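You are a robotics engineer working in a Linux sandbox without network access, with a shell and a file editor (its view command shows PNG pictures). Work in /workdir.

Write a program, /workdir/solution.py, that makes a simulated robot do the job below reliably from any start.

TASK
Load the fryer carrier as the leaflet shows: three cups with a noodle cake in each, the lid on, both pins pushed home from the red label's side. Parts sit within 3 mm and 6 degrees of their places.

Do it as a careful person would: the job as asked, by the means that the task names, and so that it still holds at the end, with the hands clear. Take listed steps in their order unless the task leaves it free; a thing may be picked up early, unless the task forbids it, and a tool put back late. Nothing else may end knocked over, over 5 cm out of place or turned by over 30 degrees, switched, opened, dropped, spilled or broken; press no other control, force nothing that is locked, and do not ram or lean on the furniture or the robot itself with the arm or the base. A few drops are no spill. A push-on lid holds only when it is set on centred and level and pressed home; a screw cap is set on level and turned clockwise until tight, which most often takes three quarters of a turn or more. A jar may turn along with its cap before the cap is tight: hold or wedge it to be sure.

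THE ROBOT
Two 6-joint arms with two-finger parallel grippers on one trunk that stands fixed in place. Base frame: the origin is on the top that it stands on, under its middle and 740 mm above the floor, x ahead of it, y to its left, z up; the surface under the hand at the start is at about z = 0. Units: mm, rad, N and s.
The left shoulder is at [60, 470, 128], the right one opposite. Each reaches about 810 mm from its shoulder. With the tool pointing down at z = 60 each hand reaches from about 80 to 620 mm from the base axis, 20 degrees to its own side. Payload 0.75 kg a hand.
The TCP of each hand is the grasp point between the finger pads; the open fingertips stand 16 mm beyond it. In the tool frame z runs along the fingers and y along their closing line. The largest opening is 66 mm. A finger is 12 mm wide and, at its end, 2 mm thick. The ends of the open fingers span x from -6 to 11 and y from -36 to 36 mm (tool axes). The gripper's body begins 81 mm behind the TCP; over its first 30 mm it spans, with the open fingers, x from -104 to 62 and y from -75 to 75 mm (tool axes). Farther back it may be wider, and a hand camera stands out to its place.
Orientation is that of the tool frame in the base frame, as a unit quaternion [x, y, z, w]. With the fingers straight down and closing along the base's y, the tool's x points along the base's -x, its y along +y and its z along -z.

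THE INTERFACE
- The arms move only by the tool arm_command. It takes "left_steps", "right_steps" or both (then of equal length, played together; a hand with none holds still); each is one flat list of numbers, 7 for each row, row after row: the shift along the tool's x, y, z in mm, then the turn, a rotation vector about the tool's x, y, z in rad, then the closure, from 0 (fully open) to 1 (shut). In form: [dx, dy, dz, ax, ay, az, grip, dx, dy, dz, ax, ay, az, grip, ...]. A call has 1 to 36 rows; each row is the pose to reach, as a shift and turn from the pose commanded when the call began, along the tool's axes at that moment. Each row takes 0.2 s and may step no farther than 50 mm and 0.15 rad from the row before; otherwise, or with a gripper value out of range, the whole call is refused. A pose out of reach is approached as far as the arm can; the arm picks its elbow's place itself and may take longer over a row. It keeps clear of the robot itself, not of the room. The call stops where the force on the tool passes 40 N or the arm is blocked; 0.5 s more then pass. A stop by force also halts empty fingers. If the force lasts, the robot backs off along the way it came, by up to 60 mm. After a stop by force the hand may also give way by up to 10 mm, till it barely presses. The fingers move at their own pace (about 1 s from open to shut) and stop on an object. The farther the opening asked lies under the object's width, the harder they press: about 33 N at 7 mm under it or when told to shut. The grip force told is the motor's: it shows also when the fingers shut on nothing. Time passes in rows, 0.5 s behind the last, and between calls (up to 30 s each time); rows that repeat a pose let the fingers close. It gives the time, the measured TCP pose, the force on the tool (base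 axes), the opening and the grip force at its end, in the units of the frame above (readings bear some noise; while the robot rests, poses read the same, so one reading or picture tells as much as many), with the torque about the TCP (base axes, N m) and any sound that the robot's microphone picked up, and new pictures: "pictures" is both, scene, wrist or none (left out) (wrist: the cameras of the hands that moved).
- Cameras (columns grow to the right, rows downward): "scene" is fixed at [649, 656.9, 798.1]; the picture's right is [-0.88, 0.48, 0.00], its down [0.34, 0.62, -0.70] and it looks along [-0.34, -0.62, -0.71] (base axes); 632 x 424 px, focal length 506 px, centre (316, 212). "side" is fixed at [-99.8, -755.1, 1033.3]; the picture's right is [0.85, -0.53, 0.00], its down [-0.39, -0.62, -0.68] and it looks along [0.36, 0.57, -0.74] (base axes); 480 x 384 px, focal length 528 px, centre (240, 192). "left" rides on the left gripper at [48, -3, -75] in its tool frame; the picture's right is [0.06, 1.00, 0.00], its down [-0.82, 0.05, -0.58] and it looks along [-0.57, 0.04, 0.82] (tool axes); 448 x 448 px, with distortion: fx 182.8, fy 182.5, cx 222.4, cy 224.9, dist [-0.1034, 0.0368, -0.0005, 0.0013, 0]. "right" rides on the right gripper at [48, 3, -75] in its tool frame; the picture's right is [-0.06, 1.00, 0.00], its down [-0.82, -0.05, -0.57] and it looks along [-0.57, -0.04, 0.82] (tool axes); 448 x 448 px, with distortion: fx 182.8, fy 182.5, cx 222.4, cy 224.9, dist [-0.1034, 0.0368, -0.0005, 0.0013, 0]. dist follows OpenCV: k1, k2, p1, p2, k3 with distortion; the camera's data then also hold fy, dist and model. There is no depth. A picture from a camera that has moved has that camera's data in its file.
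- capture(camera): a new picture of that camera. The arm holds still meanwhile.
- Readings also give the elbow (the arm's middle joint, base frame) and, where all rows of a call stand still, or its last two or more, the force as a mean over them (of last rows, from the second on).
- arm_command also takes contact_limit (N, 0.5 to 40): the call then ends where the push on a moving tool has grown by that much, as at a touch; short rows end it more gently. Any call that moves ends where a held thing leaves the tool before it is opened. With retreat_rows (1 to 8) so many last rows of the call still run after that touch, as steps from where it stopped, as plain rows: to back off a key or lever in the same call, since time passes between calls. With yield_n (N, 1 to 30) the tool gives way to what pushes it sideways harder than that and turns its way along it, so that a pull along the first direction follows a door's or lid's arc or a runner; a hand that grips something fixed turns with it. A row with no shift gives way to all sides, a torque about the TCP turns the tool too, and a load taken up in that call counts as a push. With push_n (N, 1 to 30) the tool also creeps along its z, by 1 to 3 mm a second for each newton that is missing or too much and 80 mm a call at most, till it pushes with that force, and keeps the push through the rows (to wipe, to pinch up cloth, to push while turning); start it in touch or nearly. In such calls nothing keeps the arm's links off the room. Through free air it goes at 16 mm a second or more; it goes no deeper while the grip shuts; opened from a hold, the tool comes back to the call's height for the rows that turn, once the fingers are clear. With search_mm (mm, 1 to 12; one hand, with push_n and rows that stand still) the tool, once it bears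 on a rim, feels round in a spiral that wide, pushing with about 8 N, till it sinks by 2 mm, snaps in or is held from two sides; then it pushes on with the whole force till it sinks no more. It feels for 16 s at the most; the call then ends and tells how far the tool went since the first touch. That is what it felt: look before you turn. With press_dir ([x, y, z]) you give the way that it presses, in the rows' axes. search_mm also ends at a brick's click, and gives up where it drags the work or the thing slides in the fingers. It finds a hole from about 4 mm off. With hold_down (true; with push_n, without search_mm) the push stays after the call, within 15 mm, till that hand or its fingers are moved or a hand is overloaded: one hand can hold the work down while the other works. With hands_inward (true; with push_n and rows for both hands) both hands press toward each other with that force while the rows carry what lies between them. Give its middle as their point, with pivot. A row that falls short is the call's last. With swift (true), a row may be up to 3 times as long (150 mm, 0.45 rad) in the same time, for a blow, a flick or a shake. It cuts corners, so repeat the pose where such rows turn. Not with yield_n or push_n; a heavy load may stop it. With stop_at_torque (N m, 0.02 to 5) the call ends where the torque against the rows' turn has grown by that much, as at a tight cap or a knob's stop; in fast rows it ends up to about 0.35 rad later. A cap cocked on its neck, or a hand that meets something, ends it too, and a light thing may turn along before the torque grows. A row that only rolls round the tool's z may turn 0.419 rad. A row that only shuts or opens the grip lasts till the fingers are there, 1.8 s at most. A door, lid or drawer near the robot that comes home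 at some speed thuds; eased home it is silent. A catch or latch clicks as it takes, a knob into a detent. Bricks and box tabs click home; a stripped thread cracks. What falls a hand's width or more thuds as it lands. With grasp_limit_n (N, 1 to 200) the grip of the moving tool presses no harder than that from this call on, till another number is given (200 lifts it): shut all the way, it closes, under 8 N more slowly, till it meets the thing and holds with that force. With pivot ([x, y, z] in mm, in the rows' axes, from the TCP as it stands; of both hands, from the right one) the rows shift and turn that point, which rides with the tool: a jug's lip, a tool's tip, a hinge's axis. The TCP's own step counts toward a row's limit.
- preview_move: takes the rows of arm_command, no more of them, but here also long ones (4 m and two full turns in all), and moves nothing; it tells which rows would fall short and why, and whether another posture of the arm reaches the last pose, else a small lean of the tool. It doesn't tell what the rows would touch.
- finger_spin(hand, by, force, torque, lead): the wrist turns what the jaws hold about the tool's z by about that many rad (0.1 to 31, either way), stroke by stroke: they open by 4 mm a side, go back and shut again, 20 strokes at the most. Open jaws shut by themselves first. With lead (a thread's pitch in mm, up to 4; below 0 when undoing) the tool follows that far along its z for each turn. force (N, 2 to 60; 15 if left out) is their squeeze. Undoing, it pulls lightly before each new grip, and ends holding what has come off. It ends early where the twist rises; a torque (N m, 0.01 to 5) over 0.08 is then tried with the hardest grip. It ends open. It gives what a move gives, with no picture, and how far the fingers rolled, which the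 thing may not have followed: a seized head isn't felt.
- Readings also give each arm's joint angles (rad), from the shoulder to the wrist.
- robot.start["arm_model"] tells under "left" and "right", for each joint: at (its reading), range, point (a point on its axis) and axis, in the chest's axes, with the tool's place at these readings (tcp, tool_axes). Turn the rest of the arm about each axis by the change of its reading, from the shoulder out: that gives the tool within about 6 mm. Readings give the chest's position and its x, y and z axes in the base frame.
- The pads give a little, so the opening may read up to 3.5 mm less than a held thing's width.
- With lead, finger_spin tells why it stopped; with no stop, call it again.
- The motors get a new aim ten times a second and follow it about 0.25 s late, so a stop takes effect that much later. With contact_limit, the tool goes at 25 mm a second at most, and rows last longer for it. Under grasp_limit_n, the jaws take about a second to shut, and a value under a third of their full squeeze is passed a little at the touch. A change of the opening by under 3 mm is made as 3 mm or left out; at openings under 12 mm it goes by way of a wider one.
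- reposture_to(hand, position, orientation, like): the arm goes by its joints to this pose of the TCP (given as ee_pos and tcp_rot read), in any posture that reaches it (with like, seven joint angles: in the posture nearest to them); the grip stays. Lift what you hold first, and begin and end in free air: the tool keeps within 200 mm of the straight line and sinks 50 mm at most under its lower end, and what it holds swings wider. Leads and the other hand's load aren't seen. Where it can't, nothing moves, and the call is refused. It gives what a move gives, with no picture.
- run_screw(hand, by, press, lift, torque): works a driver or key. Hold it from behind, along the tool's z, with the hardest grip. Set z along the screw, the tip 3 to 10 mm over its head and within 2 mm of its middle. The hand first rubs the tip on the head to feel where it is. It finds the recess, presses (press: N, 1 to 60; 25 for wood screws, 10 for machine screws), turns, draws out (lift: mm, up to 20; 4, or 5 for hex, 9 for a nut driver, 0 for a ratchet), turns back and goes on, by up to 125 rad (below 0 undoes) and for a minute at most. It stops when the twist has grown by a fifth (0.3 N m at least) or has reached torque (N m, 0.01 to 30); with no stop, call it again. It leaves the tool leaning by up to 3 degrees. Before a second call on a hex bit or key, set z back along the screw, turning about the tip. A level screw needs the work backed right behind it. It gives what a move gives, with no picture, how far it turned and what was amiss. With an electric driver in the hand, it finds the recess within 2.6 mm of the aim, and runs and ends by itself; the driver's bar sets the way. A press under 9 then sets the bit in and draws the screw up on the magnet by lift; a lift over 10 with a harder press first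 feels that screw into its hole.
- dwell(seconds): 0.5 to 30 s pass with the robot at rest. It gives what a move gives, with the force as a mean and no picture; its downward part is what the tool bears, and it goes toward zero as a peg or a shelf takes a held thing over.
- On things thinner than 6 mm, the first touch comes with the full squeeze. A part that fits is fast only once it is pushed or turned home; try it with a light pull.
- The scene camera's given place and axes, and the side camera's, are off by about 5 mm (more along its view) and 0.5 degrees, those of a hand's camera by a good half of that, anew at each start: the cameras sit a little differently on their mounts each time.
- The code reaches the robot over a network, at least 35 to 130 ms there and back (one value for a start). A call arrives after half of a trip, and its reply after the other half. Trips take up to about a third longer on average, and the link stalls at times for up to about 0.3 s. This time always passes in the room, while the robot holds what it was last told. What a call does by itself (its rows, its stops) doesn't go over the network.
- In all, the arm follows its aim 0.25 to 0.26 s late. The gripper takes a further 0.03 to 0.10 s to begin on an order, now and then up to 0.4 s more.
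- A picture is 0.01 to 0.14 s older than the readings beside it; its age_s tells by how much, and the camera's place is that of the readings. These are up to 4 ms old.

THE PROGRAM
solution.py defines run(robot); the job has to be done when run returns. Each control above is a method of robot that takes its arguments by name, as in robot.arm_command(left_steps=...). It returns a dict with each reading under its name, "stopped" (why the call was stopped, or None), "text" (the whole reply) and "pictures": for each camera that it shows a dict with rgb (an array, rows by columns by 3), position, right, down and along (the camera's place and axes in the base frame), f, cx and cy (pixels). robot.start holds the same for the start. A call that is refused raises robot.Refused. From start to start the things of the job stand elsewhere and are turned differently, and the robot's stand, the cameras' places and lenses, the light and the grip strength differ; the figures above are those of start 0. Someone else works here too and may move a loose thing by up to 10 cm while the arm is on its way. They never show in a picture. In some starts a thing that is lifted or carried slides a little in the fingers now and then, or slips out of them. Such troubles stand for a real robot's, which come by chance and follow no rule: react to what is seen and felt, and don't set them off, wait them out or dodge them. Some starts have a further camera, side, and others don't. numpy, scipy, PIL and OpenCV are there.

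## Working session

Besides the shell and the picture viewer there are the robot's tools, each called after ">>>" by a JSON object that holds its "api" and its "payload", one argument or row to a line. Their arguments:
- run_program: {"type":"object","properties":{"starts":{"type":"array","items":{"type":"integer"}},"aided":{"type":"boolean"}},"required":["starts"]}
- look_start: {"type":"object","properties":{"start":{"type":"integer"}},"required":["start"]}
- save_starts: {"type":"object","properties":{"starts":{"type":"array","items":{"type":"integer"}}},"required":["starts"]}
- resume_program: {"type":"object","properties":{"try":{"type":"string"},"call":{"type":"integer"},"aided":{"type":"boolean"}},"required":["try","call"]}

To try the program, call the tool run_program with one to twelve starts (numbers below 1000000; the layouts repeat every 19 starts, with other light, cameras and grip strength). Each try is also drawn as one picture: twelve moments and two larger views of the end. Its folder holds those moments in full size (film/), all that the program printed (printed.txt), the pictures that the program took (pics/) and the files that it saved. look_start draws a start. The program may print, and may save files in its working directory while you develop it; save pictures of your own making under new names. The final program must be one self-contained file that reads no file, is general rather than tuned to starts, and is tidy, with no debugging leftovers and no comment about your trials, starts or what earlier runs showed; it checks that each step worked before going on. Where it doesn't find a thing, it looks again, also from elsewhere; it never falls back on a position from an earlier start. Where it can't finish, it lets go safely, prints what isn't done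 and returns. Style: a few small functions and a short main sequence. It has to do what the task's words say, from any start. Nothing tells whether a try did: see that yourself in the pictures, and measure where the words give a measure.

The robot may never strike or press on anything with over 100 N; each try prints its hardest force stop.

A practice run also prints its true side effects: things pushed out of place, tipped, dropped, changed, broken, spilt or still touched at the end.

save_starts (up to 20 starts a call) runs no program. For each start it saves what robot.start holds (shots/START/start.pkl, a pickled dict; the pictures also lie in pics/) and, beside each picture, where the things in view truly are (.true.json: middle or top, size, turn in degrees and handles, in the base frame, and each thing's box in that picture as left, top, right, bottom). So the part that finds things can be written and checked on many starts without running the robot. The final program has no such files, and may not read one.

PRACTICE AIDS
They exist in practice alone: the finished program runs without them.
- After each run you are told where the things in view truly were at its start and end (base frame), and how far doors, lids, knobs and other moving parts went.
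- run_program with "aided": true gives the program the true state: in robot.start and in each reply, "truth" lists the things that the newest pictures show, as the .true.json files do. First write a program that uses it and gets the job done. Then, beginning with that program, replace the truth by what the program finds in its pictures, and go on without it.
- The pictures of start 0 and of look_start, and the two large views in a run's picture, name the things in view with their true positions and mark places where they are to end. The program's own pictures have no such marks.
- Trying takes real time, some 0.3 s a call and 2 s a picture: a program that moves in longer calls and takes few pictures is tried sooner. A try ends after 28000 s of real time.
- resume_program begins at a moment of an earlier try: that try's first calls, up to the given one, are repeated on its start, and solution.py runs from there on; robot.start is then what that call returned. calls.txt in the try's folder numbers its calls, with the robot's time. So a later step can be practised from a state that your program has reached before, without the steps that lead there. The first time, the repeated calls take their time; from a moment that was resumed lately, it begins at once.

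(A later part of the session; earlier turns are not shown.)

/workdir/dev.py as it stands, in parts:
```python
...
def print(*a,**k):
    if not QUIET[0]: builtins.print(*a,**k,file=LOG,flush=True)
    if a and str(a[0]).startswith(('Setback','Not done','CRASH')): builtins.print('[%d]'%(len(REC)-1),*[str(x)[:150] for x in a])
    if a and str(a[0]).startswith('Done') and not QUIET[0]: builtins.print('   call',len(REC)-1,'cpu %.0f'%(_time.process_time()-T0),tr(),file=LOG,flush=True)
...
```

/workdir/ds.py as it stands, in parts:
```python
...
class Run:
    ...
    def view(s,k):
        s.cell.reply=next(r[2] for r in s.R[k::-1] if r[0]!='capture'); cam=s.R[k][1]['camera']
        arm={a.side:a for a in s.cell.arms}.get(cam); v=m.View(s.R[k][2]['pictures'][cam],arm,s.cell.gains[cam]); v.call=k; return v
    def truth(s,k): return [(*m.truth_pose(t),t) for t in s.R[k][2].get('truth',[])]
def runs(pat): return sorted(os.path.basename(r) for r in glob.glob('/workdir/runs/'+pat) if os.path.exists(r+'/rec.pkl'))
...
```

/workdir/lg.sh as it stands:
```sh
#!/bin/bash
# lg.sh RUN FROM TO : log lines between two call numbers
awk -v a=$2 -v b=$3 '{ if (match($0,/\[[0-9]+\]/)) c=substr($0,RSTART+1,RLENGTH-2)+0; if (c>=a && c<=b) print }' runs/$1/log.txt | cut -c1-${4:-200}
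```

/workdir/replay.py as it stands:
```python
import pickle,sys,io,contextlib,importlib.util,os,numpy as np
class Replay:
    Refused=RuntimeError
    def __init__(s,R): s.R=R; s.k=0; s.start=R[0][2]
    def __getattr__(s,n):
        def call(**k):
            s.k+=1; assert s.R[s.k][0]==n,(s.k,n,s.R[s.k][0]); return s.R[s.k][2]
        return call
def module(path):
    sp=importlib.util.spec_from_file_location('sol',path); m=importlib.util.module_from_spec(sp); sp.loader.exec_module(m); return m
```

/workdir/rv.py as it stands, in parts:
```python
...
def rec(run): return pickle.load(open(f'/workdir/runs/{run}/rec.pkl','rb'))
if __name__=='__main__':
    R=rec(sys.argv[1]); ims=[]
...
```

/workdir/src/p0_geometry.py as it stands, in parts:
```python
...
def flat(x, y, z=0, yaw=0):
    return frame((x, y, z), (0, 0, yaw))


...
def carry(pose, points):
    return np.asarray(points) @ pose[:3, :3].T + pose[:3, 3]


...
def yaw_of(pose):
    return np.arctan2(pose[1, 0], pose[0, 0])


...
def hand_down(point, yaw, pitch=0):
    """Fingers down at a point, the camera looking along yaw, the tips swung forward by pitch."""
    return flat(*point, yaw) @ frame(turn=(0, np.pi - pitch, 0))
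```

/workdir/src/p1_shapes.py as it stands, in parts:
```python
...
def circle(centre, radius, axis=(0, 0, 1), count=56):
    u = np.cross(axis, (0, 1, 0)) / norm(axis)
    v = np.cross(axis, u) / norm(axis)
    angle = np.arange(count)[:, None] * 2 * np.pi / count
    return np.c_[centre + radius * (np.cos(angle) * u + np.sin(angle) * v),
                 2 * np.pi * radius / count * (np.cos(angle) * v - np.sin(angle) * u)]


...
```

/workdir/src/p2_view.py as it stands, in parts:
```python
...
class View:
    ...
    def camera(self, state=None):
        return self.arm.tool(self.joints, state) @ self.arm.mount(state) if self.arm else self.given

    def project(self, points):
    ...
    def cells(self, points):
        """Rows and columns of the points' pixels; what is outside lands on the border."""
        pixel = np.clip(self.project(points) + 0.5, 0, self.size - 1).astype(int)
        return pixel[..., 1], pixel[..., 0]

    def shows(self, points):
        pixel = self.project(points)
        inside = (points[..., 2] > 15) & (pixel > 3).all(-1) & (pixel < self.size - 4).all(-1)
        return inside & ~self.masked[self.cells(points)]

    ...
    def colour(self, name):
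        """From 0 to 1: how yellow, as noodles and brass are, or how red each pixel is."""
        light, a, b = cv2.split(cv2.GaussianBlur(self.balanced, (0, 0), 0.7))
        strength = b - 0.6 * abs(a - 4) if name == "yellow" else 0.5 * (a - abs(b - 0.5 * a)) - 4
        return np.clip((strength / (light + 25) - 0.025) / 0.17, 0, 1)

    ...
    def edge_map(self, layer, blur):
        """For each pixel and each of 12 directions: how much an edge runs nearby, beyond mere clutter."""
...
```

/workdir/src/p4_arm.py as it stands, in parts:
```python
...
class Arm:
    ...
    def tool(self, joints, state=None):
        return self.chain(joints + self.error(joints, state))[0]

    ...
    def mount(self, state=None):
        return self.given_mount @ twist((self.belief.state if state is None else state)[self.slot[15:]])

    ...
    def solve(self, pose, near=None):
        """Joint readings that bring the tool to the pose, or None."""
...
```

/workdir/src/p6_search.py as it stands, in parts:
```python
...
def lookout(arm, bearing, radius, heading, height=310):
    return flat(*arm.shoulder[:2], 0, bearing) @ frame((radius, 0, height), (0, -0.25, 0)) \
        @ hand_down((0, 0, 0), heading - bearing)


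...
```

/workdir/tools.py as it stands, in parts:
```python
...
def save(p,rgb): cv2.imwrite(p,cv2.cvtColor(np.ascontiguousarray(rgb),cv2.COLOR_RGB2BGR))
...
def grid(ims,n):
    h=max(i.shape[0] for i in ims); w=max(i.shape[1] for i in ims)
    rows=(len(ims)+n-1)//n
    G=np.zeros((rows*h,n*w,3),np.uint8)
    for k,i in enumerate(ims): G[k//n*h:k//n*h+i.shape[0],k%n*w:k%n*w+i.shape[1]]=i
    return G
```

>>> {"api": "run_program", "payload": {
  "starts": [42,47,48,50,51,52,53,54,55,56,40,44],
  "aided": true
}}

```text
start 42: the program ran to its end; ended at 119 s after 50 calls; force stops 0; side effects: none; picture: runs/013_start42/film.png
truly, at the start (base frame, mm): fryer carrier middle [343.0, 46.0, 43.0], turned -90.0 degrees; perforated steel cup middle [158.0, 66.0, 23.0], turned 130.0 degrees; small noodle cake middle [226.0, -188.0, 22.0], turned -81.0 degrees; perforated steel cup middle [206.0, 366.0, 23.0], turned -19.0 degrees; small noodle cake middle [302.0, -251.0, 22.0], turned -41.0 degrees; perforated steel cup middle [88.0, 217.0, 23.0], turned -179.0 degrees; small noodle cake middle [355.0, -167.0, 22.0], turned -1.0 degrees; carrier lid middle [469.0, 435.0, 16.0], turned -35.0 degrees; brass locking pin middle [386.0, 241.0, 9.0], turned -89.0 degrees; brass locking pin middle [172.0, 254.0, 9.0], turned -170.0 degrees; white cake dish middle [296.0, -214.0, 8.0], turned -81.0 degrees; leaflet middle [597.0, -241.0, 133.0], turned -83.0 degrees
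truly, at the end (base frame, mm): fryer carrier middle [343.0, 46.0, 43.0], turned -90.0 degrees; perforated steel cup middle [158.0, 66.0, 23.0], turned 130.0 degrees; small noodle cake middle [226.0, -188.0, 22.0], turned -81.0 degrees; perforated steel cup middle [206.0, 366.0, 23.0], turned -19.0 degrees; small noodle cake middle [302.0, -251.0, 22.0], turned -41.0 degrees; perforated steel cup middle [88.0, 217.0, 23.0], turned -179.0 degrees; small noodle cake middle [355.0, -167.0, 22.0], turned -1.0 degrees; carrier lid middle [469.0, 435.0, 16.0], turned -35.0 degrees; brass locking pin middle [386.0, 241.0, 9.0], turned -89.0 degrees; brass locking pin middle [172.0, 254.0, 9.0], turned -170.0 degrees; white cake dish middle [296.0, -214.0, 8.0], turned -81.0 degrees; leaflet middle [597.0, -241.0, 133.0], turned -83.0 degrees

start 47: the program ran to its end; ended at 118 s after 49 calls; force stops 0; side effects: none; picture: runs/013_start47/film.png
truly, at the start (base frame, mm): fryer carrier middle [401.0, 123.0, 43.0], turned -84.0 degrees; perforated steel cup middle [225.0, 407.0, 23.0], turned 153.0 degrees; small noodle cake middle [185.0, -110.0, 22.0], turned -110.0 degrees; perforated steel cup middle [187.0, 296.0, 23.0], turned -91.0 degrees; small noodle cake middle [220.0, -203.0, 22.0], turned -70.0 degrees; perforated steel cup middle [360.0, 494.0, 23.0], turned 154.0 degrees; small noodle cake middle [307.0, -156.0, 22.0], turned -30.0 degrees; carrier lid middle [549.0, 435.0, 16.0], turned 14.0 degrees; brass locking pin middle [431.0, 308.0, 9.0], turned 72.0 degrees; brass locking pin middle [157.0, 205.0, 9.0], turned -57.0 degrees; white cake dish middle [233.0, -168.0, 8.0], turned -110.0 degrees; leaflet middle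 [664.0, -46.0, 133.0], turned -88.0 degrees
truly, at the end (base frame, mm): fryer carrier middle [401.0, 123.0, 43.0], turned -84.0 degrees; perforated steel cup middle [225.0, 407.0, 23.0], turned 153.0 degrees; small noodle cake middle [185.0, -110.0, 22.0], turned -110.0 degrees; perforated steel cup middle [187.0, 296.0, 23.0], turned -91.0 degrees; small noodle cake middle [220.0, -203.0, 22.0], turned -70.0 degrees; perforated steel cup middle [360.0, 494.0, 23.0], turned 154.0 degrees; small noodle cake middle [307.0, -156.0, 22.0], turned -30.0 degrees; carrier lid middle [549.0, 435.0, 16.0], turned 14.0 degrees; brass locking pin middle [431.0, 308.0, 9.0], turned 72.0 degrees; brass locking pin middle [157.0, 205.0, 9.0], turned -57.0 degrees; white cake dish middle [233.0, -168.0, 8.0], turned -110.0 degrees; leaflet middle [664.0, -46.0, 133.0], turned -88.0 degrees

start 48: the program ran to its end; ended at 126 s after 49 calls; force stops 0; side effects: none; picture: runs/013_start48/film.png
truly, at the start (base frame, mm): fryer carrier middle [350.0, 48.0, 43.0], turned -88.0 degrees; perforated steel cup middle [425.0, 314.0, 23.0], turned -74.0 degrees; small noodle cake middle [246.0, -173.0, 22.0], turned -97.0 degrees; perforated steel cup middle [539.0, 282.0, 23.0], turned 0.0 degrees; small noodle cake middle [302.0, -255.0, 22.0], turned -57.0 degrees; perforated steel cup middle [331.0, 247.0, 23.0], turned -12.0 degrees; small noodle cake middle [375.0, -188.0, 22.0], turned -17.0 degrees; carrier lid middle [242.0, 452.0, 16.0], turned 47.0 degrees; brass locking pin middle [195.0, 228.0, 9.0], turned 100.0 degrees; brass locking pin middle [171.0, 85.0, 9.0], turned 137.0 degrees; white cake dish middle [306.0, -217.0, 8.0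], turned -97.0 degrees; leaflet middle [599.0, -235.0, 133.0], turned -86.0 degrees
truly, at the end (base frame, mm): fryer carrier middle [350.0, 48.0, 43.0], turned -88.0 degrees; perforated steel cup middle [425.0, 314.0, 23.0], turned -74.0 degrees; small noodle cake middle [246.0, -173.0, 22.0], turned -97.0 degrees; perforated steel cup middle [539.0, 282.0, 23.0], turned 0.0 degrees; small noodle cake middle [302.0, -255.0, 22.0], turned -57.0 degrees; perforated steel cup middle [331.0, 247.0, 23.0], turned -12.0 degrees; small noodle cake middle [375.0, -188.0, 22.0], turned -17.0 degrees; carrier lid middle [242.0, 452.0, 16.0], turned 47.0 degrees; brass locking pin middle [195.0, 228.0, 9.0], turned 100.0 degrees; brass locking pin middle [171.0, 85.0, 9.0], turned 137.0 degrees; white cake dish middle [306.0, -217.0, 8.0], turned -97.0 degrees; leaflet middle [599.0, -235.0, 133.0], turned -86.0 degrees

start 50: the program ran to its end; ended at 118 s after 49 calls; force stops 0; side effects: none; picture: runs/013_start50/film.png
truly, at the start (base frame, mm): fryer carrier middle [359.0, 68.0, 43.0], turned -86.0 degrees; perforated steel cup middle [109.0, 152.0, 23.0], turned 174.0 degrees; small noodle cake middle [224.0, -212.0, 22.0], turned -97.0 degrees; perforated steel cup middle [228.0, 372.0, 23.0], turned -13.0 degrees; small noodle cake middle [278.0, -295.0, 22.0], turned -57.0 degrees; perforated steel cup middle [230.0, 267.0, 23.0], turned -157.0 degrees; small noodle cake middle [353.0, -229.0, 22.0], turned -17.0 degrees; carrier lid middle [569.0, 297.0, 16.0], turned 3.0 degrees; brass locking pin middle [151.0, 244.0, 9.0], turned -164.0 degrees; brass locking pin middle [112.0, 36.0, 9.0], turned 80.0 degrees; white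 cake dish middle [283.0, -257.0, 8.0], turned -97.0 degrees; leaflet middle [616.0, -128.0, 133.0], turned -89.0 degrees
truly, at the end (base frame, mm): fryer carrier middle [359.0, 68.0, 43.0], turned -86.0 degrees; perforated steel cup middle [109.0, 152.0, 23.0], turned 174.0 degrees; small noodle cake middle [224.0, -212.0, 22.0], turned -97.0 degrees; perforated steel cup middle [228.0, 372.0, 23.0], turned -13.0 degrees; small noodle cake middle [278.0, -295.0, 22.0], turned -57.0 degrees; perforated steel cup middle [230.0, 267.0, 23.0], turned -157.0 degrees; small noodle cake middle [353.0, -229.0, 22.0], turned -17.0 degrees; carrier lid middle [569.0, 297.0, 16.0], turned 3.0 degrees; brass locking pin middle [151.0, 244.0, 9.0], turned -164.0 degrees; brass locking pin middle [112.0, 36.0, 9.0], turned 80.0 degrees; white cake dish middle [283.0, -257.0, 8.0], turned -97.0 degrees; leaflet middle [616.0, -128.0, 133.0], turned -89.0 degrees

start 51: the program ran to its end; ended at 124 s after 49 calls; force stops 0; side effects: none; picture: runs/013_start51/film.png
truly, at the start (base frame, mm): fryer carrier middle [430.0, 100.0, 43.0], turned -89.0 degrees; perforated steel cup middle [243.0, 159.0, 23.0], turned -25.0 degrees; small noodle cake middle [322.0, -184.0, 22.0], turned -77.0 degrees; perforated steel cup middle [635.0, 452.0, 23.0], turned 46.0 degrees; small noodle cake middle [402.0, -242.0, 22.0], turned -37.0 degrees; perforated steel cup middle [526.0, 293.0, 23.0], turned 15.0 degrees; small noodle cake middle [448.0, -154.0, 22.0], turned 3.0 degrees; carrier lid middle [226.0, 360.0, 16.0], turned -84.0 degrees; brass locking pin middle [433.0, 304.0, 9.0], turned 119.0 degrees; brass locking pin middle [199.0,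 -76.0, 9.0], turned 177.0 degrees; white cake dish middle [393.0, -205.0, 8.0], turned -77.0 degrees; leaflet middle [684.0, -127.0, 133.0], turned -90.0 degrees
truly, at the end (base frame, mm): fryer carrier middle [430.0, 100.0, 43.0], turned -89.0 degrees; perforated steel cup middle [243.0, 159.0, 23.0], turned -25.0 degrees; small noodle cake middle [322.0, -184.0, 22.0], turned -77.0 degrees; perforated steel cup middle [635.0, 452.0, 23.0], turned 46.0 degrees; small noodle cake middle [402.0, -242.0, 22.0], turned -37.0 degrees; perforated steel cup middle [526.0, 293.0, 23.0], turned 15.0 degrees; small noodle cake middle [448.0, -154.0, 22.0], turned 3.0 degrees; carrier lid middle [226.0, 360.0, 16.0], turned -84.0 degrees; brass locking pin middle [433.0, 304.0, 9.0], turned 119.0 degrees; brass locking pin middle [199.0, -76.0, 9.0], turned 177.0 degrees; white cake dish middle [393.0, -205.0, 8.0], turned -77.0 degrees; leaflet middle [684.0, -127.0, 133.0], turned -90.0 degrees

start 52: the program ran to its end; ended at 116 s after 47 calls; force stops 0; side effects: none; picture: runs/013_start52/film.png
truly, at the start (base frame, mm): fryer carrier middle [387.0, 71.0, 43.0], turned -91.0 degrees; perforated steel cup middle [216.0, 402.0, 23.0], turned 43.0 degrees; small noodle cake middle [133.0, -184.0, 22.0], turned -84.0 degrees; perforated steel cup middle [71.0, 321.0, 23.0], turned -40.0 degrees; small noodle cake middle [205.0, -252.0, 22.0], turned -44.0 degrees; perforated steel cup middle [312.0, 319.0, 23.0], turned -16.0 degrees; small noodle cake middle [262.0, -172.0, 22.0], turned -4.0 degrees; carrier lid middle [534.0, 392.0, 16.0], turned 68.0 degrees; brass locking pin middle [134.0, -4.0, 9.0], turned 72.0 degrees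; brass locking pin middle [402.0, -126.0, 9.0], turned -118.0 degrees; white cake dish middle [201.0, -215.0, 8.0], turned -84.0 degrees; leaflet middle [631.0, -169.0, 133.0], turned -91.0 degrees
truly, at the end (base frame, mm): fryer carrier middle [387.0, 71.0, 43.0], turned -91.0 degrees; perforated steel cup middle [216.0, 402.0, 23.0], turned 43.0 degrees; small noodle cake middle [133.0, -184.0, 22.0], turned -84.0 degrees; perforated steel cup middle [71.0, 321.0, 23.0], turned -40.0 degrees; small noodle cake middle [205.0, -252.0, 22.0], turned -44.0 degrees; perforated steel cup middle [312.0, 319.0, 23.0], turned -16.0 degrees; small noodle cake middle [262.0, -172.0, 22.0], turned -4.0 degrees; carrier lid middle [534.0, 392.0, 16.0], turned 68.0 degrees; brass locking pin middle [134.0, -4.0, 9.0], turned 72.0 degrees; brass locking pin middle [402.0, -126.0, 9.0], turned -118.0 degrees; white cake dish middle [201.0, -215.0, 8.0], turned -84.0 degrees; leaflet middle [631.0, -169.0, 133.0], turned -91.0 degrees

start 53: the program ran to its end; ended at 119 s after 48 calls; force stops 0; side effects: none; picture: runs/013_start53/film.png
truly, at the start (base frame, mm): fryer carrier middle [377.0, 37.0, 43.0], turned -90.0 degrees; perforated steel cup middle [147.0, 135.0, 23.0], turned 95.0 degrees; small noodle cake middle [268.0, -209.0, 22.0], turned -98.0 degrees; perforated steel cup middle [24.0, 245.0, 23.0], turned -75.0 degrees; small noodle cake middle [321.0, -293.0, 22.0], turned -58.0 degrees; perforated steel cup middle [174.0, 379.0, 23.0], turned -67.0 degrees; small noodle cake middle [397.0, -228.0, 22.0], turned -18.0 degrees; carrier lid middle [464.0, 368.0, 16.0], turned -120.0 degrees; brass locking pin middle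 [166.0, 266.0, 9.0], turned 53.0 degrees; brass locking pin middle [107.0, 10.0, 9.0], turned -43.0 degrees; white cake dish middle [327.0, -255.0, 8.0], turned -98.0 degrees; leaflet middle [633.0, -196.0, 133.0], turned -91.0 degrees
truly, at the end (base frame, mm): fryer carrier middle [377.0, 37.0, 43.0], turned -90.0 degrees; perforated steel cup middle [147.0, 135.0, 23.0], turned 95.0 degrees; small noodle cake middle [268.0, -209.0, 22.0], turned -98.0 degrees; perforated steel cup middle [24.0, 245.0, 23.0], turned -75.0 degrees; small noodle cake middle [321.0, -293.0, 22.0], turned -58.0 degrees; perforated steel cup middle [174.0, 379.0, 23.0], turned -67.0 degrees; small noodle cake middle [397.0, -228.0, 22.0], turned -18.0 degrees; carrier lid middle [464.0, 368.0, 16.0], turned -120.0 degrees; brass locking pin middle [166.0, 266.0, 9.0], turned 53.0 degrees; brass locking pin middle [107.0, 10.0, 9.0], turned -43.0 degrees; white cake dish middle [327.0, -255.0, 8.0], turned -98.0 degrees; leaflet middle [633.0, -196.0, 133.0], turned -91.0 degrees

start 54: the program crashed; ended at 112 s after 43 calls; force stops 0; side effects: none; picture: runs/013_start54/film.png
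truly, at the start (base frame, mm): fryer carrier middle [212.0, 117.0, 43.0], turned -101.0 degrees; perforated steel cup middle [-81.0, 129.0, 23.0], turned -133.0 degrees; small noodle cake middle [129.0, -180.0, 22.0], turned -70.0 degrees; perforated steel cup middle [-63.0, 343.0, 23.0], turned 130.0 degrees; small noodle cake middle [216.0, -228.0, 22.0], turned -30.0 degrees; perforated steel cup middle [178.0, 336.0, 23.0], turned -87.0 degrees; small noodle cake middle [251.0, -135.0, 22.0], turned 10.0 degrees; carrier lid middle [341.0, 452.0, 16.0], turned -118.0 degrees; leaflet middle [475.0, -94.0, 133.0], turned -88.0 degrees; white cake dish middle [203.0, -192.0, 8.0], turned -70.0 degrees
truly, at the end (base frame, mm): fryer carrier middle [212.0, 117.0, 43.0], turned -101.0 degrees; perforated steel cup middle [-81.0, 129.0, 23.0], turned -133.0 degrees; small noodle cake middle [129.0, -180.0, 22.0], turned -70.0 degrees; perforated steel cup middle [-63.0, 343.0, 23.0], turned 130.0 degrees; small noodle cake middle [216.0, -228.0, 22.0], turned -30.0 degrees; perforated steel cup middle [178.0, 336.0, 23.0], turned -87.0 degrees; small noodle cake middle [251.0, -135.0, 22.0], turned 10.0 degrees; carrier lid middle [341.0, 452.0, 16.0], turned -118.0 degrees; brass locking pin middle [84.0, 308.0, 9.0], turned -50.0 degrees; brass locking pin middle [29.0, 184.0, 9.0], turned 163.0 degrees; white cake dish middle [203.0, -192.0, 8.0], turned -70.0 degrees; leaflet middle [475.0, -94.0, 133.0], turned -88.0 degrees
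[43] CRASH
Traceback (most recent call last):
  File "solution.py", line 1454, in run
    try: _run(Tap(robot))
         ~~~~^^^^^^^^^^^^
  File "solution.py", line 1463, in _run
    get_ready(cell)
    ~~~~~~~~~^^^^^^
  File "solution.py", line 1312, in get_ready
    calibrate(cell, arm)
    ~~~~~~~~~^^^^^^^^^^^
  File "solution.py", line 927, in calibrate
    raise Setback("the carrier is not seen well")
<run_path>.Setback: the carrier is not seen well

start 55: the program ran to its end; ended at 117 s after 50 calls; force stops 0; side effects: none; picture: runs/013_start55/film.png
truly, at the start (base frame, mm): fryer carrier middle [409.0, 119.0, 43.0], turned -86.0 degrees; perforated steel cup middle [89.0, 179.0, 23.0], turned -64.0 degrees; small noodle cake middle [303.0, -140.0, 22.0], turned -103.0 degrees; perforated steel cup middle [216.0, 170.0, 23.0], turned -40.0 degrees; small noodle cake middle [349.0, -227.0, 22.0], turned -63.0 degrees; perforated steel cup middle [175.0, 365.0, 23.0], turned -36.0 degrees; small noodle cake middle [429.0, -169.0, 22.0], turned -23.0 degrees; carrier lid middle [418.0, 438.0, 16.0], turned 79.0 degrees; brass locking pin middle [217.0, 270.0, 9.0], turned -20.0 degrees; brass locking pin middle [131.0, 286.0, 9.0], turned -102.0 degrees; white cake dish middle [358.0, -190.0, 8.0], turned -103.0 degrees; leaflet middle [673.0, -129.0, 133.0], turned -89.0 degrees
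truly, at the end (base frame, mm): fryer carrier middle [409.0, 119.0, 43.0], turned -86.0 degrees; perforated steel cup middle [89.0, 179.0, 23.0], turned -64.0 degrees; small noodle cake middle [303.0, -140.0, 22.0], turned -103.0 degrees; perforated steel cup middle [216.0, 170.0, 23.0], turned -40.0 degrees; small noodle cake middle [349.0, -227.0, 22.0], turned -63.0 degrees; perforated steel cup middle [175.0, 365.0, 23.0], turned -36.0 degrees; small noodle cake middle [429.0, -169.0, 22.0], turned -23.0 degrees; carrier lid middle [418.0, 438.0, 16.0], turned 79.0 degrees; brass locking pin middle [217.0, 270.0, 9.0], turned -20.0 degrees; brass locking pin middle [131.0, 286.0, 9.0], turned -102.0 degrees; white cake dish middle [358.0, -190.0, 8.0], turned -103.0 degrees; leaflet middle [673.0, -129.0, 133.0], turned -89.0 degrees

start 56: the program ran to its end; ended at 119 s after 49 calls; force stops 0; side effects: none; picture: runs/013_start56/film.png
truly, at the start (base frame, mm): fryer carrier middle [435.0, 32.0, 43.0], turned -89.0 degrees; perforated steel cup middle [438.0, 353.0, 23.0], turned -130.0 degrees; small noodle cake middle [141.0, -204.0, 22.0], turned -84.0 degrees; perforated steel cup middle [306.0, 371.0, 23.0], turned 105.0 degrees; small noodle cake middle [213.0, -272.0, 22.0], turned -44.0 degrees; perforated steel cup middle [157.0, 345.0, 23.0], turned 29.0 degrees; small noodle cake middle [270.0, -191.0, 22.0], turned -4.0 degrees; carrier lid middle [385.0, 255.0, 16.0], turned 176.0 degrees; brass locking pin middle [227.0, 142.0, 9.0], turned 149.0 degrees; brass locking pin middle [501.0, -226.0, 9.0], turned -120.0 degrees; white cake dish middle [209.0, -234.0, 8.0], turned -84.0 degrees; leaflet middle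 [675.0, -246.0, 133.0], turned -90.0 degrees
truly, at the end (base frame, mm): fryer carrier middle [435.0, 32.0, 43.0], turned -89.0 degrees; perforated steel cup middle [438.0, 353.0, 23.0], turned -130.0 degrees; small noodle cake middle [141.0, -204.0, 22.0], turned -84.0 degrees; perforated steel cup middle [306.0, 371.0, 23.0], turned 105.0 degrees; small noodle cake middle [213.0, -272.0, 22.0], turned -44.0 degrees; perforated steel cup middle [157.0, 345.0, 23.0], turned 29.0 degrees; small noodle cake middle [270.0, -191.0, 22.0], turned -4.0 degrees; carrier lid middle [385.0, 255.0, 16.0], turned 176.0 degrees; brass locking pin middle [227.0, 142.0, 9.0], turned 149.0 degrees; brass locking pin middle [501.0, -226.0, 9.0], turned -120.0 degrees; white cake dish middle [209.0, -234.0, 8.0], turned -84.0 degrees; leaflet middle [675.0, -246.0, 133.0], turned -90.0 degrees

start 40: the program ran to its end; ended at 114 s after 47 calls; force stops 0; side effects: none; picture: runs/013_start40/film.png
truly, at the start (base frame, mm): fryer carrier middle [285.0, 138.0, 43.0], turned 95.0 degrees; perforated steel cup middle [50.0, 333.0, 23.0], turned -113.0 degrees; small noodle cake middle [130.0, -205.0, 22.0], turned -84.0 degrees; perforated steel cup middle [229.0, 444.0, 23.0], turned 106.0 degrees; small noodle cake middle [202.0, -273.0, 22.0], turned -44.0 degrees; perforated steel cup middle [322.0, 449.0, 23.0], turned 180.0 degrees; small noodle cake middle [260.0, -192.0, 22.0], turned -4.0 degrees; carrier lid middle [512.0, 251.0, 16.0], turned -69.0 degrees; brass locking pin middle [472.0, -3.0, 9.0], turned 4.0 degrees; brass locking pin middle [236.0, -47.0, 9.0], turned -55.0 degrees; leaflet middle [625.0, -125.0, 133.0],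 turned -89.0 degrees; white cake dish middle [199.0, -236.0, 8.0], turned -84.0 degrees
truly, at the end (base frame, mm): fryer carrier middle [285.0, 138.0, 43.0], turned 95.0 degrees; perforated steel cup middle [50.0, 333.0, 23.0], turned -113.0 degrees; small noodle cake middle [130.0, -205.0, 22.0], turned -84.0 degrees; perforated steel cup middle [229.0, 444.0, 23.0], turned 106.0 degrees; small noodle cake middle [202.0, -273.0, 22.0], turned -44.0 degrees; perforated steel cup middle [322.0, 449.0, 23.0], turned 180.0 degrees; small noodle cake middle [260.0, -192.0, 22.0], turned -4.0 degrees; carrier lid middle [512.0, 251.0, 16.0], turned -69.0 degrees; brass locking pin middle [472.0, -3.0, 9.0], turned 4.0 degrees; brass locking pin middle [236.0, -47.0, 9.0], turned -55.0 degrees; white cake dish middle [199.0, -236.0, 8.0], turned -84.0 degrees; leaflet middle [625.0, -125.0, 133.0], turned -89.0 degrees

start 44: the program ran to its end; ended at 122 s after 48 calls; force stops 0; side effects: none; picture: runs/013_start44/film.png
truly, at the start (base frame, mm): fryer carrier middle [419.0, 110.0, 43.0], turned -1.0 degrees; perforated steel cup middle [164.0, 266.0, 23.0], turned 141.0 degrees; small noodle cake middle [204.0, -105.0, 22.0], turned -113.0 degrees; perforated steel cup middle [393.0, 329.0, 23.0], turned -6.0 degrees; small noodle cake middle [234.0, -200.0, 22.0], turned -73.0 degrees; perforated steel cup middle [342.0, 409.0, 23.0], turned -92.0 degrees; small noodle cake middle [323.0, -157.0, 22.0], turned -33.0 degrees; carrier lid middle [614.0, 391.0, 16.0], turned 162.0 degrees; brass locking pin middle [215.0, 120.0, 9.0], turned -72.0 degrees; brass locking pin middle [240.0, 35.0, 9.0], turned -95.0 degrees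; white cake dish middle [249.0, -165.0, 8.0], turned -113.0 degrees; leaflet middle [670.0, -70.0, 133.0], turned -89.0 degrees
truly, at the end (base frame, mm): fryer carrier middle [419.0, 110.0, 43.0], turned -1.0 degrees; perforated steel cup middle [164.0, 266.0, 23.0], turned 141.0 degrees; small noodle cake middle [204.0, -105.0, 22.0], turned -113.0 degrees; perforated steel cup middle [393.0, 329.0, 23.0], turned -6.0 degrees; small noodle cake middle [234.0, -200.0, 22.0], turned -73.0 degrees; perforated steel cup middle [342.0, 409.0, 23.0], turned -92.0 degrees; small noodle cake middle [323.0, -157.0, 22.0], turned -33.0 degrees; carrier lid middle [614.0, 391.0, 16.0], turned 162.0 degrees; brass locking pin middle [215.0, 120.0, 9.0], turned -72.0 degrees; brass locking pin middle [240.0, 35.0, 9.0], turned -95.0 degrees; white cake dish middle [249.0, -165.0, 8.0], turned -113.0 degrees; leaflet middle [670.0, -70.0, 133.0], turned -89.0 degrees
```

```bash
cd /workdir && ls runs | tail -14 && ./lg.sh 013_start54 20 50 180
```

```text
011_start30
012_start21
013_start40
013_start42
013_start44
013_start47
013_start48
013_start50
013_start51
013_start52
013_start53
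013_start54
013_start55
013_start56
  fit 3 [29] obse carrier 0.70 len 1465 moved [-2.6  5.9 -1.5] [1.  0.6 1.2] at [136.3 137.1  -1.5]
  fit 4 [31] obse carrier 0.69 len 2287 moved [ 0.6 -0.4  0.7] [0.1 0.3 0.2] at [139.8 130.6   0.7]
  fit 5 [33] obse carrier 0.71 len 1747 moved [-0.1 -0.9 -0.7] [0.1 0.1 0.1] at [139.7 129.9  -0.7]
  fit 6 [35] obse carrier 0.69 len 1346 moved [ 0.8  0.7 -1.2] [-0.   0.3 -0.1] at [140.5 131.7  -1.2]
  fit 7 [37] obse carrier 0.66 len 1489 moved [ 0.  -0.3 -0.2] [-0.1 -0.1 -0. ] at [140.1 130.4  -0.2]
  fit 8 [40] obse carrier 0.69 len 2327 moved [-10.6   3.1   6.7] [1.4 2.7 0.7] at [129.4 133.8   6.7]
  fit 9 [43] obse carrier 0.68 len 1623 moved [1.2 0.9 0.7] [ 0.3 -0.5 -0.2] at [141.3 130.6   0.7]
CRASH
Traceback (most recent call last):
  File "solution.py", line 1454, in run
    try: _run(Tap(robot))
         ~~~~^^^^^^^^^^^^
  File "solution.py", line 1463, in _run
    get_ready(cell)
    ~~~~~~~~~^^^^^^
  File "solution.py", line 1312, in get_ready
    calibrate(cell, arm)
    ~~~~~~~~~^^^^^^^^^^^
  File "solution.py", line 927, in calibrate
    raise Setback("the carrier is not seen well")
<run_path>.Setback: the carrier is not seen well
```

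```bash
cd /workdir && cat > id1.py <<'EOF'
from ds import *
import time
from scipy import ndimage
def grid_scores(view,kind,spots,yaws,blur,n=48):
    back=inv(view.camera()).astype(np.float32)
    out=kind.outline(np.array((0.,0,2000)) if kind is not m.CAKE else np.array((0.,0,2000)))
    out=out[np.linspace(0,len(out)-1,n).astype(int)]
    marks=m.carry(back,spots.reshape(-1,3)).astype(np.float32)
    keep=view.shows(marks)
    if kind.colour:
        gate=((view.colour(kind.colour)[view.cells(marks)]>.4)&keep).reshape(spots.shape[:2]).astype(np.uint8)
        k=int(70/(spots[1,0,0]-spots[0,0,0]))
        keep=(gate>cv2.morphologyEx(gate,cv2.MORPH_OPEN,np.ones((k,k),np.uint8))).ravel()
    S=np.zeros((len(yaws),len(marks)),np.float32); E=view.edge_map(kind.layer,blur)
    for i,yaw in enumerate(yaws):
        R=(back@m.flat(0,0,0,yaw))[:3,:3].T
        P=marks[keep,None]+np.float32((out[:,:3]-kind.mark)@R)
        d=view.project(P+np.float32(out[:,3:]@R))-view.project(P)
        di=np.round(np.arctan2(d[...,0],-d[...,1])/np.pi*12).astype(int)%12
        S[i,keep]=E[(*view.cells(P),di)].mean(1)
    return S.reshape(len(yaws),*spots.shape[:2])
def likely(views,kind,count=8):
    step=float(np.clip(kind.radius/14,4,16))
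    spots=np.stack(np.meshgrid(np.arange(-200,760,step),np.arange(-600,600,step),[kind.mark[2]+kind.rest],indexing='ij'),-1)[:,:,0]
    yaws=np.arange(0,2*np.pi/kind.turns,2*step/kind.radius*.6) if kind.turns<m.ROUND else [0]
    blur=2.5 if step<6 else 4
    S=[grid_scores(v,kind,spots,yaws,blur) for v in views]
    T=sum(ndimage.maximum_filter(np.maximum(s,0)**2,(1,3,3))+0.3*np.maximum(s,0)**2 for s in S)
    res=[]
    for _ in range(count):
        i,a,b=np.unravel_index(T.argmax(),T.shape)
        res.append((T[i,a,b],m.flat(*spots[a,b,:2],kind.rest,yaws[i])@m.flat(*-kind.mark[:2])))
        T[:,norm(spots-spots[a,b],axis=2)<30]=0
    return res
if __name__=='__main__':
  for name in runs(sys.argv[1]):
    r=Run(name); views=[r.view(k) for k in r.caps[:12] if k<r.caps[9]+4]
    T=[]
    for v in views:
        for k,p,t in r.truth(v.call):
            if all(k is not k2 or norm((p-p2)[:2,3])>5 for k2,p2 in T): T.append((k,p))
    print(name,len(views))
    for kind in (m.CARRIER,m.LEAFLET,m.DISH,m.LID,m.CUP,m.CAKE,m.PIN):
        t0=time.time(); L=likely(views,kind,3+sum(k is kind for k,p in T)); o=[]
        for s,p in L:
            e=[(norm((p-q)[:2,3]),abs(np.degrees((m.yaw_of(p@inv(q))+np.pi/kind.turns)%(2*np.pi/kind.turns)-np.pi/kind.turns))*(kind.turns<5)) for k,q in T if k is kind]
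            e=min(e) if e else (99,0)
            o.append('%.2f*(%d,%d)'%(s,*e) if e[0]<25 and e[1]<25 else '%.2f@%d,%d'%(s,*p[:2,3]))
        print('  %-7s %4.1fs'%(kind.name,time.time()-t0),' '.join(o),flush=True)
EOF
(python3 id1.py '013_start4[027]' > /tmp/o1 2>&1 &  python3 id1.py '013_start5[014]' > /tmp/o2 2>&1; wait); cat /tmp/o1 /tmp/o2
```

```text
013_start40 12
  carrier  1.0s 0.58*(8,1) 0.38*(22,3) 0.18@381,133 0.15@322,150
  leaflet  8.6s 0.62*(8,2) 0.45@600,-120 0.44@440,-136 0.43@440,-88
  dish     5.5s 0.76*(9,1) 0.46@228,-228 0.45@171,-250 0.43@611,-36
  lid      0.2s 1.25*(9,1) 0.70*(24,1) 0.64@512,283 0.45@759,501
  cup      1.8s 0.37*(6,0) 0.34*(6,0) 0.23*(5,0) 0.17@352,216 0.14@256,-192 0.12@360,152
  cake     0.7s 0.36*(4,0) 0.36*(2,0) 0.07*(7,0) 0.04@224,-260 0.03@252,-160 0.03@156,-192
  pin      2.5s 1.18@732,472 1.05@736,504 1.03@736,440 0.89@748,532 0.78@736,408
013_start42 12
  carrier  0.8s 0.62*(6,1) 0.46@291,60 0.25*(24,4) 0.08@306,30
  leaflet  8.8s 1.14*(21,0) 0.96@616,-264 0.71*(15,2) 0.66@616,-200
  dish     5.5s 1.52*(2,0) 1.08@318,-194 0.92@374,-205 0.80@273,-194
  lid      0.2s 1.38*(5,0) 0.68@445,444 0.66@502,425 0.26@464,406
  cup      1.4s 0.59*(2,0) 0.37*(8,0) 0.32*(6,0) 0.18@352,-168 0.11@300,-256 0.10@220,-188
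  cake     0.6s 0.43*(1,0) 0.30*(2,0) 0.28*(2,0) 0.04@344,-140 0.03@384,-148 0.03@296,-216
  pin      2.1s 1.19@744,352 1.19@748,288 1.16@744,320 1.14@744,492 1.10@748,384
013_start47 12
  carrier  0.8s 0.44*(10,1) 0.34*(23,1) 0.17@351,101 0.06@293,120
  leaflet  8.6s 0.77*(18,1) 0.56*(18,1) 0.56@680,-24 0.54@712,-56
  dish     5.5s 2.14*(5,2) 1.48@250,-149 1.19@205,-149 1.04@250,-194
  lid      0.2s 1.24*(10,0) 0.92*(19,0) 0.58@588,444 0.17@550,397
  cup      1.5s 0.46*(4,0) 0.39*(4,0) 0.32*(5,0) 0.18@304,-160 0.18@184,-112 0.15@216,-208
  cake     0.6s 0.61*(3,0) 0.56*(1,0) 0.42*(5,0) 0.04@304,-128 0.04@220,-172 0.03@188,-80
  pin      1.7s 0.54*(7,2) 0.54*(2,1) 0.48@736,-544 0.47@592,-548 0.45@704,-544
013_start50 12
  carrier  1.0s 0.54*(8,0) 0.37*(24,0) 0.30*(22,3) 0.11@307,88
  leaflet  8.4s 0.77*(8,0) 0.75@632,-152 0.60@600,-152 0.55@648,-120
  dish     5.3s 1.76*(5,1) 1.31@262,-239 0.98@295,-228 0.87@262,-284
  lid      0.2s 1.06*(4,0) 0.64@597,302 0.57@540,302 0.27@559,264
  cup      1.7s 0.43*(3,0) 0.33*(4,0) 0.30*(3,0) 0.22@348,-232 0.10@220,-208 0.07@272,136
  cake     0.7s 0.50*(5,0) 0.18*(4,0) 0.18*(5,0) 0.05@372,-212 0.04@300,-280 0.03@220,-180
  pin      2.1s 1.05@748,388 1.03@748,424 1.00@748,308 0.98@748,488 0.94@748,340
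013_start51 12
  carrier  0.8s 0.55*(11,0) 0.34*(22,0) 0.24@381,118 0.14@336,118
  leaflet  8.2s 0.62*(13,0) 0.48@728,-120 0.44@712,-88 0.37@696,-152
  dish     5.2s 2.32*(4,1) 1.20@419,-182 0.98@374,-182 0.83@374,-228
  lid      0.2s 1.21*(1,1) 0.85@236,330 0.78@236,387 0.30@208,397
  cup      1.3s 0.68*(7,0) 0.66*(5,0) 0.28*(6,0) 0.26@452,-152 0.23@404,-240 0.16@324,-184
  cake     0.6s 0.66*(6,0) 0.61*(4,0) 0.49*(2,0) 0.05@452,-120 0.03@356,-188 0.03@404,-204
  pin      2.1s 0.82*(3,0) 0.40*(4,1) 0.39@612,-296 0.35@-72,192 0.34@452,-100
013_start54 12
  carrier  0.8s 0.64*(6,0) 0.37@115,115 0.30*(19,4) 0.12@160,100
  leaflet  8.2s 0.80*(16,2) 0.68@488,-72 0.58*(21,1) 0.52@456,-72
  dish     5.2s 1.82*(3,0) 1.09@183,-171 0.87@228,-171 0.79@171,-205
  lid      0.2s 0.91*(7,0) 0.65@360,473 0.43@331,416 0.33@730,425
  cup      1.4s 0.22*(5,0) 0.19@248,-140 0.17@124,-180 0.15*(2,0) 0.13*(11,0) 0.12@152,196
  cake     0.6s 0.64*(5,0) 0.41*(4,0) 0.40*(4,0) 0.04@220,-144 0.03@244,-108 0.03@212,-200
  pin      2.0s 0.48@236,-280 0.42@204,-284 0.39@596,248 0.38@704,464 0.34@596,288
```

```bash
cd /workdir && cat > cov.py <<'EOF'
from ds import *
r=Run('013_start54'); cell=r.cell; v0=r.view(r.caps[0]); arm=v0.arm
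def cover(L):
    xs,ys=np.arange(-200,760,8.),np.arange(-120,640,8.)
    P=np.stack(np.meshgrid(xs,ys,[15.],indexing='ij'),-1)[:,:,0]; N=np.zeros(P.shape[:2]); B=N.copy()
    for l in L:
        pose=m.lookout(arm,*l); j=arm.solve(pose)
        if j is None: print('no',l); continue
        print(l,pose[:3,3],j)
        back=inv(arm.tool(j)@arm.mount()); X=m.carry(back,P)
        ok=np.all([v0.shows(m.carry(back,P+d)) for d in ((25,0,0),(-25,0,0),(0,25,0),(0,-25,0))],0)
        a=v0.project(m.carry(back,P+(1,0,0)))-v0.project(X); b=v0.project(m.carry(back,P+(0,1,0)))-v0.project(X)
        res=np.sqrt(abs(a[...,0]*b[...,1]-a[...,1]*b[...,0]))*ok
        N+=res>.33; B=np.maximum(B,res)
    im=cv2.applyColorMap(np.uint8(np.clip(N/4,0,1)*255),cv2.COLORMAP_VIRIDIS)[::-1,::-1,::-1].copy(); im=cv2.resize(im,None,fx=4,fy=4,interpolation=0)
    for s in range(19):
        for t in truth(s):
            if any(k in t['name'] for k in('pin','cup','lid')): cv2.circle(im,(int((632-t['centre'][1])/2),int((752-t['centre'][0])/2)),3,(255,0,0) if 'pin' in t['name'] else (255,255,255),-1)
    cv2.circle(im,((632-470)//2,(752-60)//2),50,(0,0,0),1); cv2.circle(im,(632//2,752//2),20,(0,0,0),1)
    return im
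new=eval(sys.argv[1])
save('/workdir/v/s.png',grid([cover(m.LOOKOUTS),cover(new)],2))
EOF
python3 cov.py '((-0.95, 380, -0.5), (-1.3, 330, -2.2), (-1.75, 230, -3.1), (-0.55, 430, 0.1), (-0.1, 370, -0.2), (-0.3, 240, -1.7))'
```

```text
(-0.95, 380, -0.5) [281.  160.8 310. ] [ 0.9 -0.1  1.4  0.   1.6  0.5]
(-1.45, 270, -2.5) [ 92.5 201.9 310. ] [ 1.4 -0.4  1.7  0.   1.6 -1. ]
(-0.55, 430, 0.1) [426.6 245.1 310. ] [0.5 0.1 1.2 0.  1.6 0.7]
(-0.1, 370, -0.2) [428.2 433.  310. ] [ 0.1 -0.1  1.4  0.   1.6 -0.1]
(-0.3, 240, -1.7) [289.3 399.  310. ] [ 0.3 -0.5  1.8  0.   1.6 -1.4]
(-0.95, 380, -0.5) [281.  160.8 310. ] [ 0.9 -0.1  1.4  0.   1.6  0.5]
(-1.3, 330, -2.2) [148.3 151.9 310. ] [ 1.3 -0.2  1.6  0.   1.6 -0.9]
(-1.75, 230, -3.1) [ 19.  243.6 310. ] [ 1.7 -0.5  1.8  0.   1.6 -1.3]
(-0.55, 430, 0.1) [426.6 245.1 310. ] [0.5 0.1 1.2 0.  1.6 0.7]
(-0.1, 370, -0.2) [428.2 433.  310. ] [ 0.1 -0.1  1.4  0.   1.6 -0.1]
(-0.3, 240, -1.7) [289.3 399.  310. ] [ 0.3 -0.5  1.8  0.   1.6 -1.4]
```

View /workdir/v/s.png

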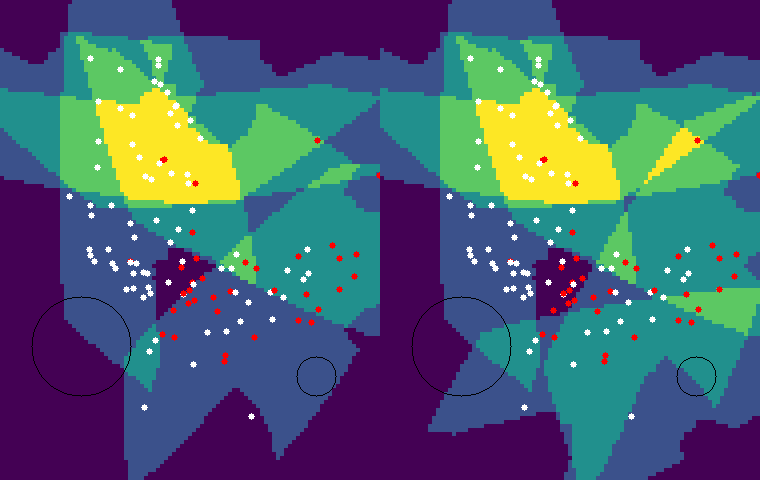

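```bash
cd /workdir && python3 - <<'EOF'
import re
s=open('cov.py').read()
s=s.replace("pose=m.lookout(arm,*l);","pose=m.flat(*arm.shoulder[:2],0,l[0])@m.hand_down((l[1],0,310),l[2],l[3]);")
s=s.replace("grid([cover(m.LOOKOUTS),cover(new)],2)","grid([cover(n) for n in new],3)")
open('cov.py','w').write(s)
EOF
python3 cov.py '[[(b,230,0,0.05) for b in (-1.9,-1.3,-.7,-.1)]+[(b,400,0,.25) for b in (-1.25,-.85,-.45,-.05)], [(b,280,0,0.05) for b in (-1.9,-1.35,-.8,-.25)]+[(b,400,0,.2) for b in (-1.15,-.65,-.15)], [(b,300,0,0.05) for b in (-1.85,-1.35,-.85,-.35)]+[(b,400,0,.2) for b in (-0.05,-.55,-1.05)]+[(-1.2,400,-1.2,0.1)]]' | tail -9
```

```text
(-0.15, 400, 0, 0.2) [455.5 410.1 310. ] [0.1 0.  1.3 0.  1.7 0. ]
(-1.85, 300, 0, 0.05) [-22.7 181.5 310. ] [ 1.8 -0.2  1.5  0.   1.8  0. ]
(-1.35, 300, 0, 0.05) [125.7 177.2 310. ] [ 1.3 -0.2  1.5  0.   1.8  0. ]
(-0.85, 300, 0, 0.05) [258.  244.5 310. ] [ 0.8 -0.2  1.5  0.   1.8  0. ]
(-0.35, 300, 0, 0.05) [341.8 367.  310. ] [ 0.3 -0.2  1.5  0.   1.8  0. ]
(-0.05, 400, 0, 0.2) [459.5 449.9 310. ] [0.  0.  1.3 0.  1.7 0. ]
(-0.55, 400, 0, 0.2) [401.  260.8 310. ] [0.5 0.  1.3 0.  1.7 0. ]
(-1.05, 400, 0, 0.2) [259.  122.9 310. ] [1.  0.  1.3 0.  1.7 0. ]
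(-1.2, 400, -1.2, 0.1) [204.9  97.1 310. ] [ 1.1  0.2  1.1  0.1  1.9 -1.2]
```

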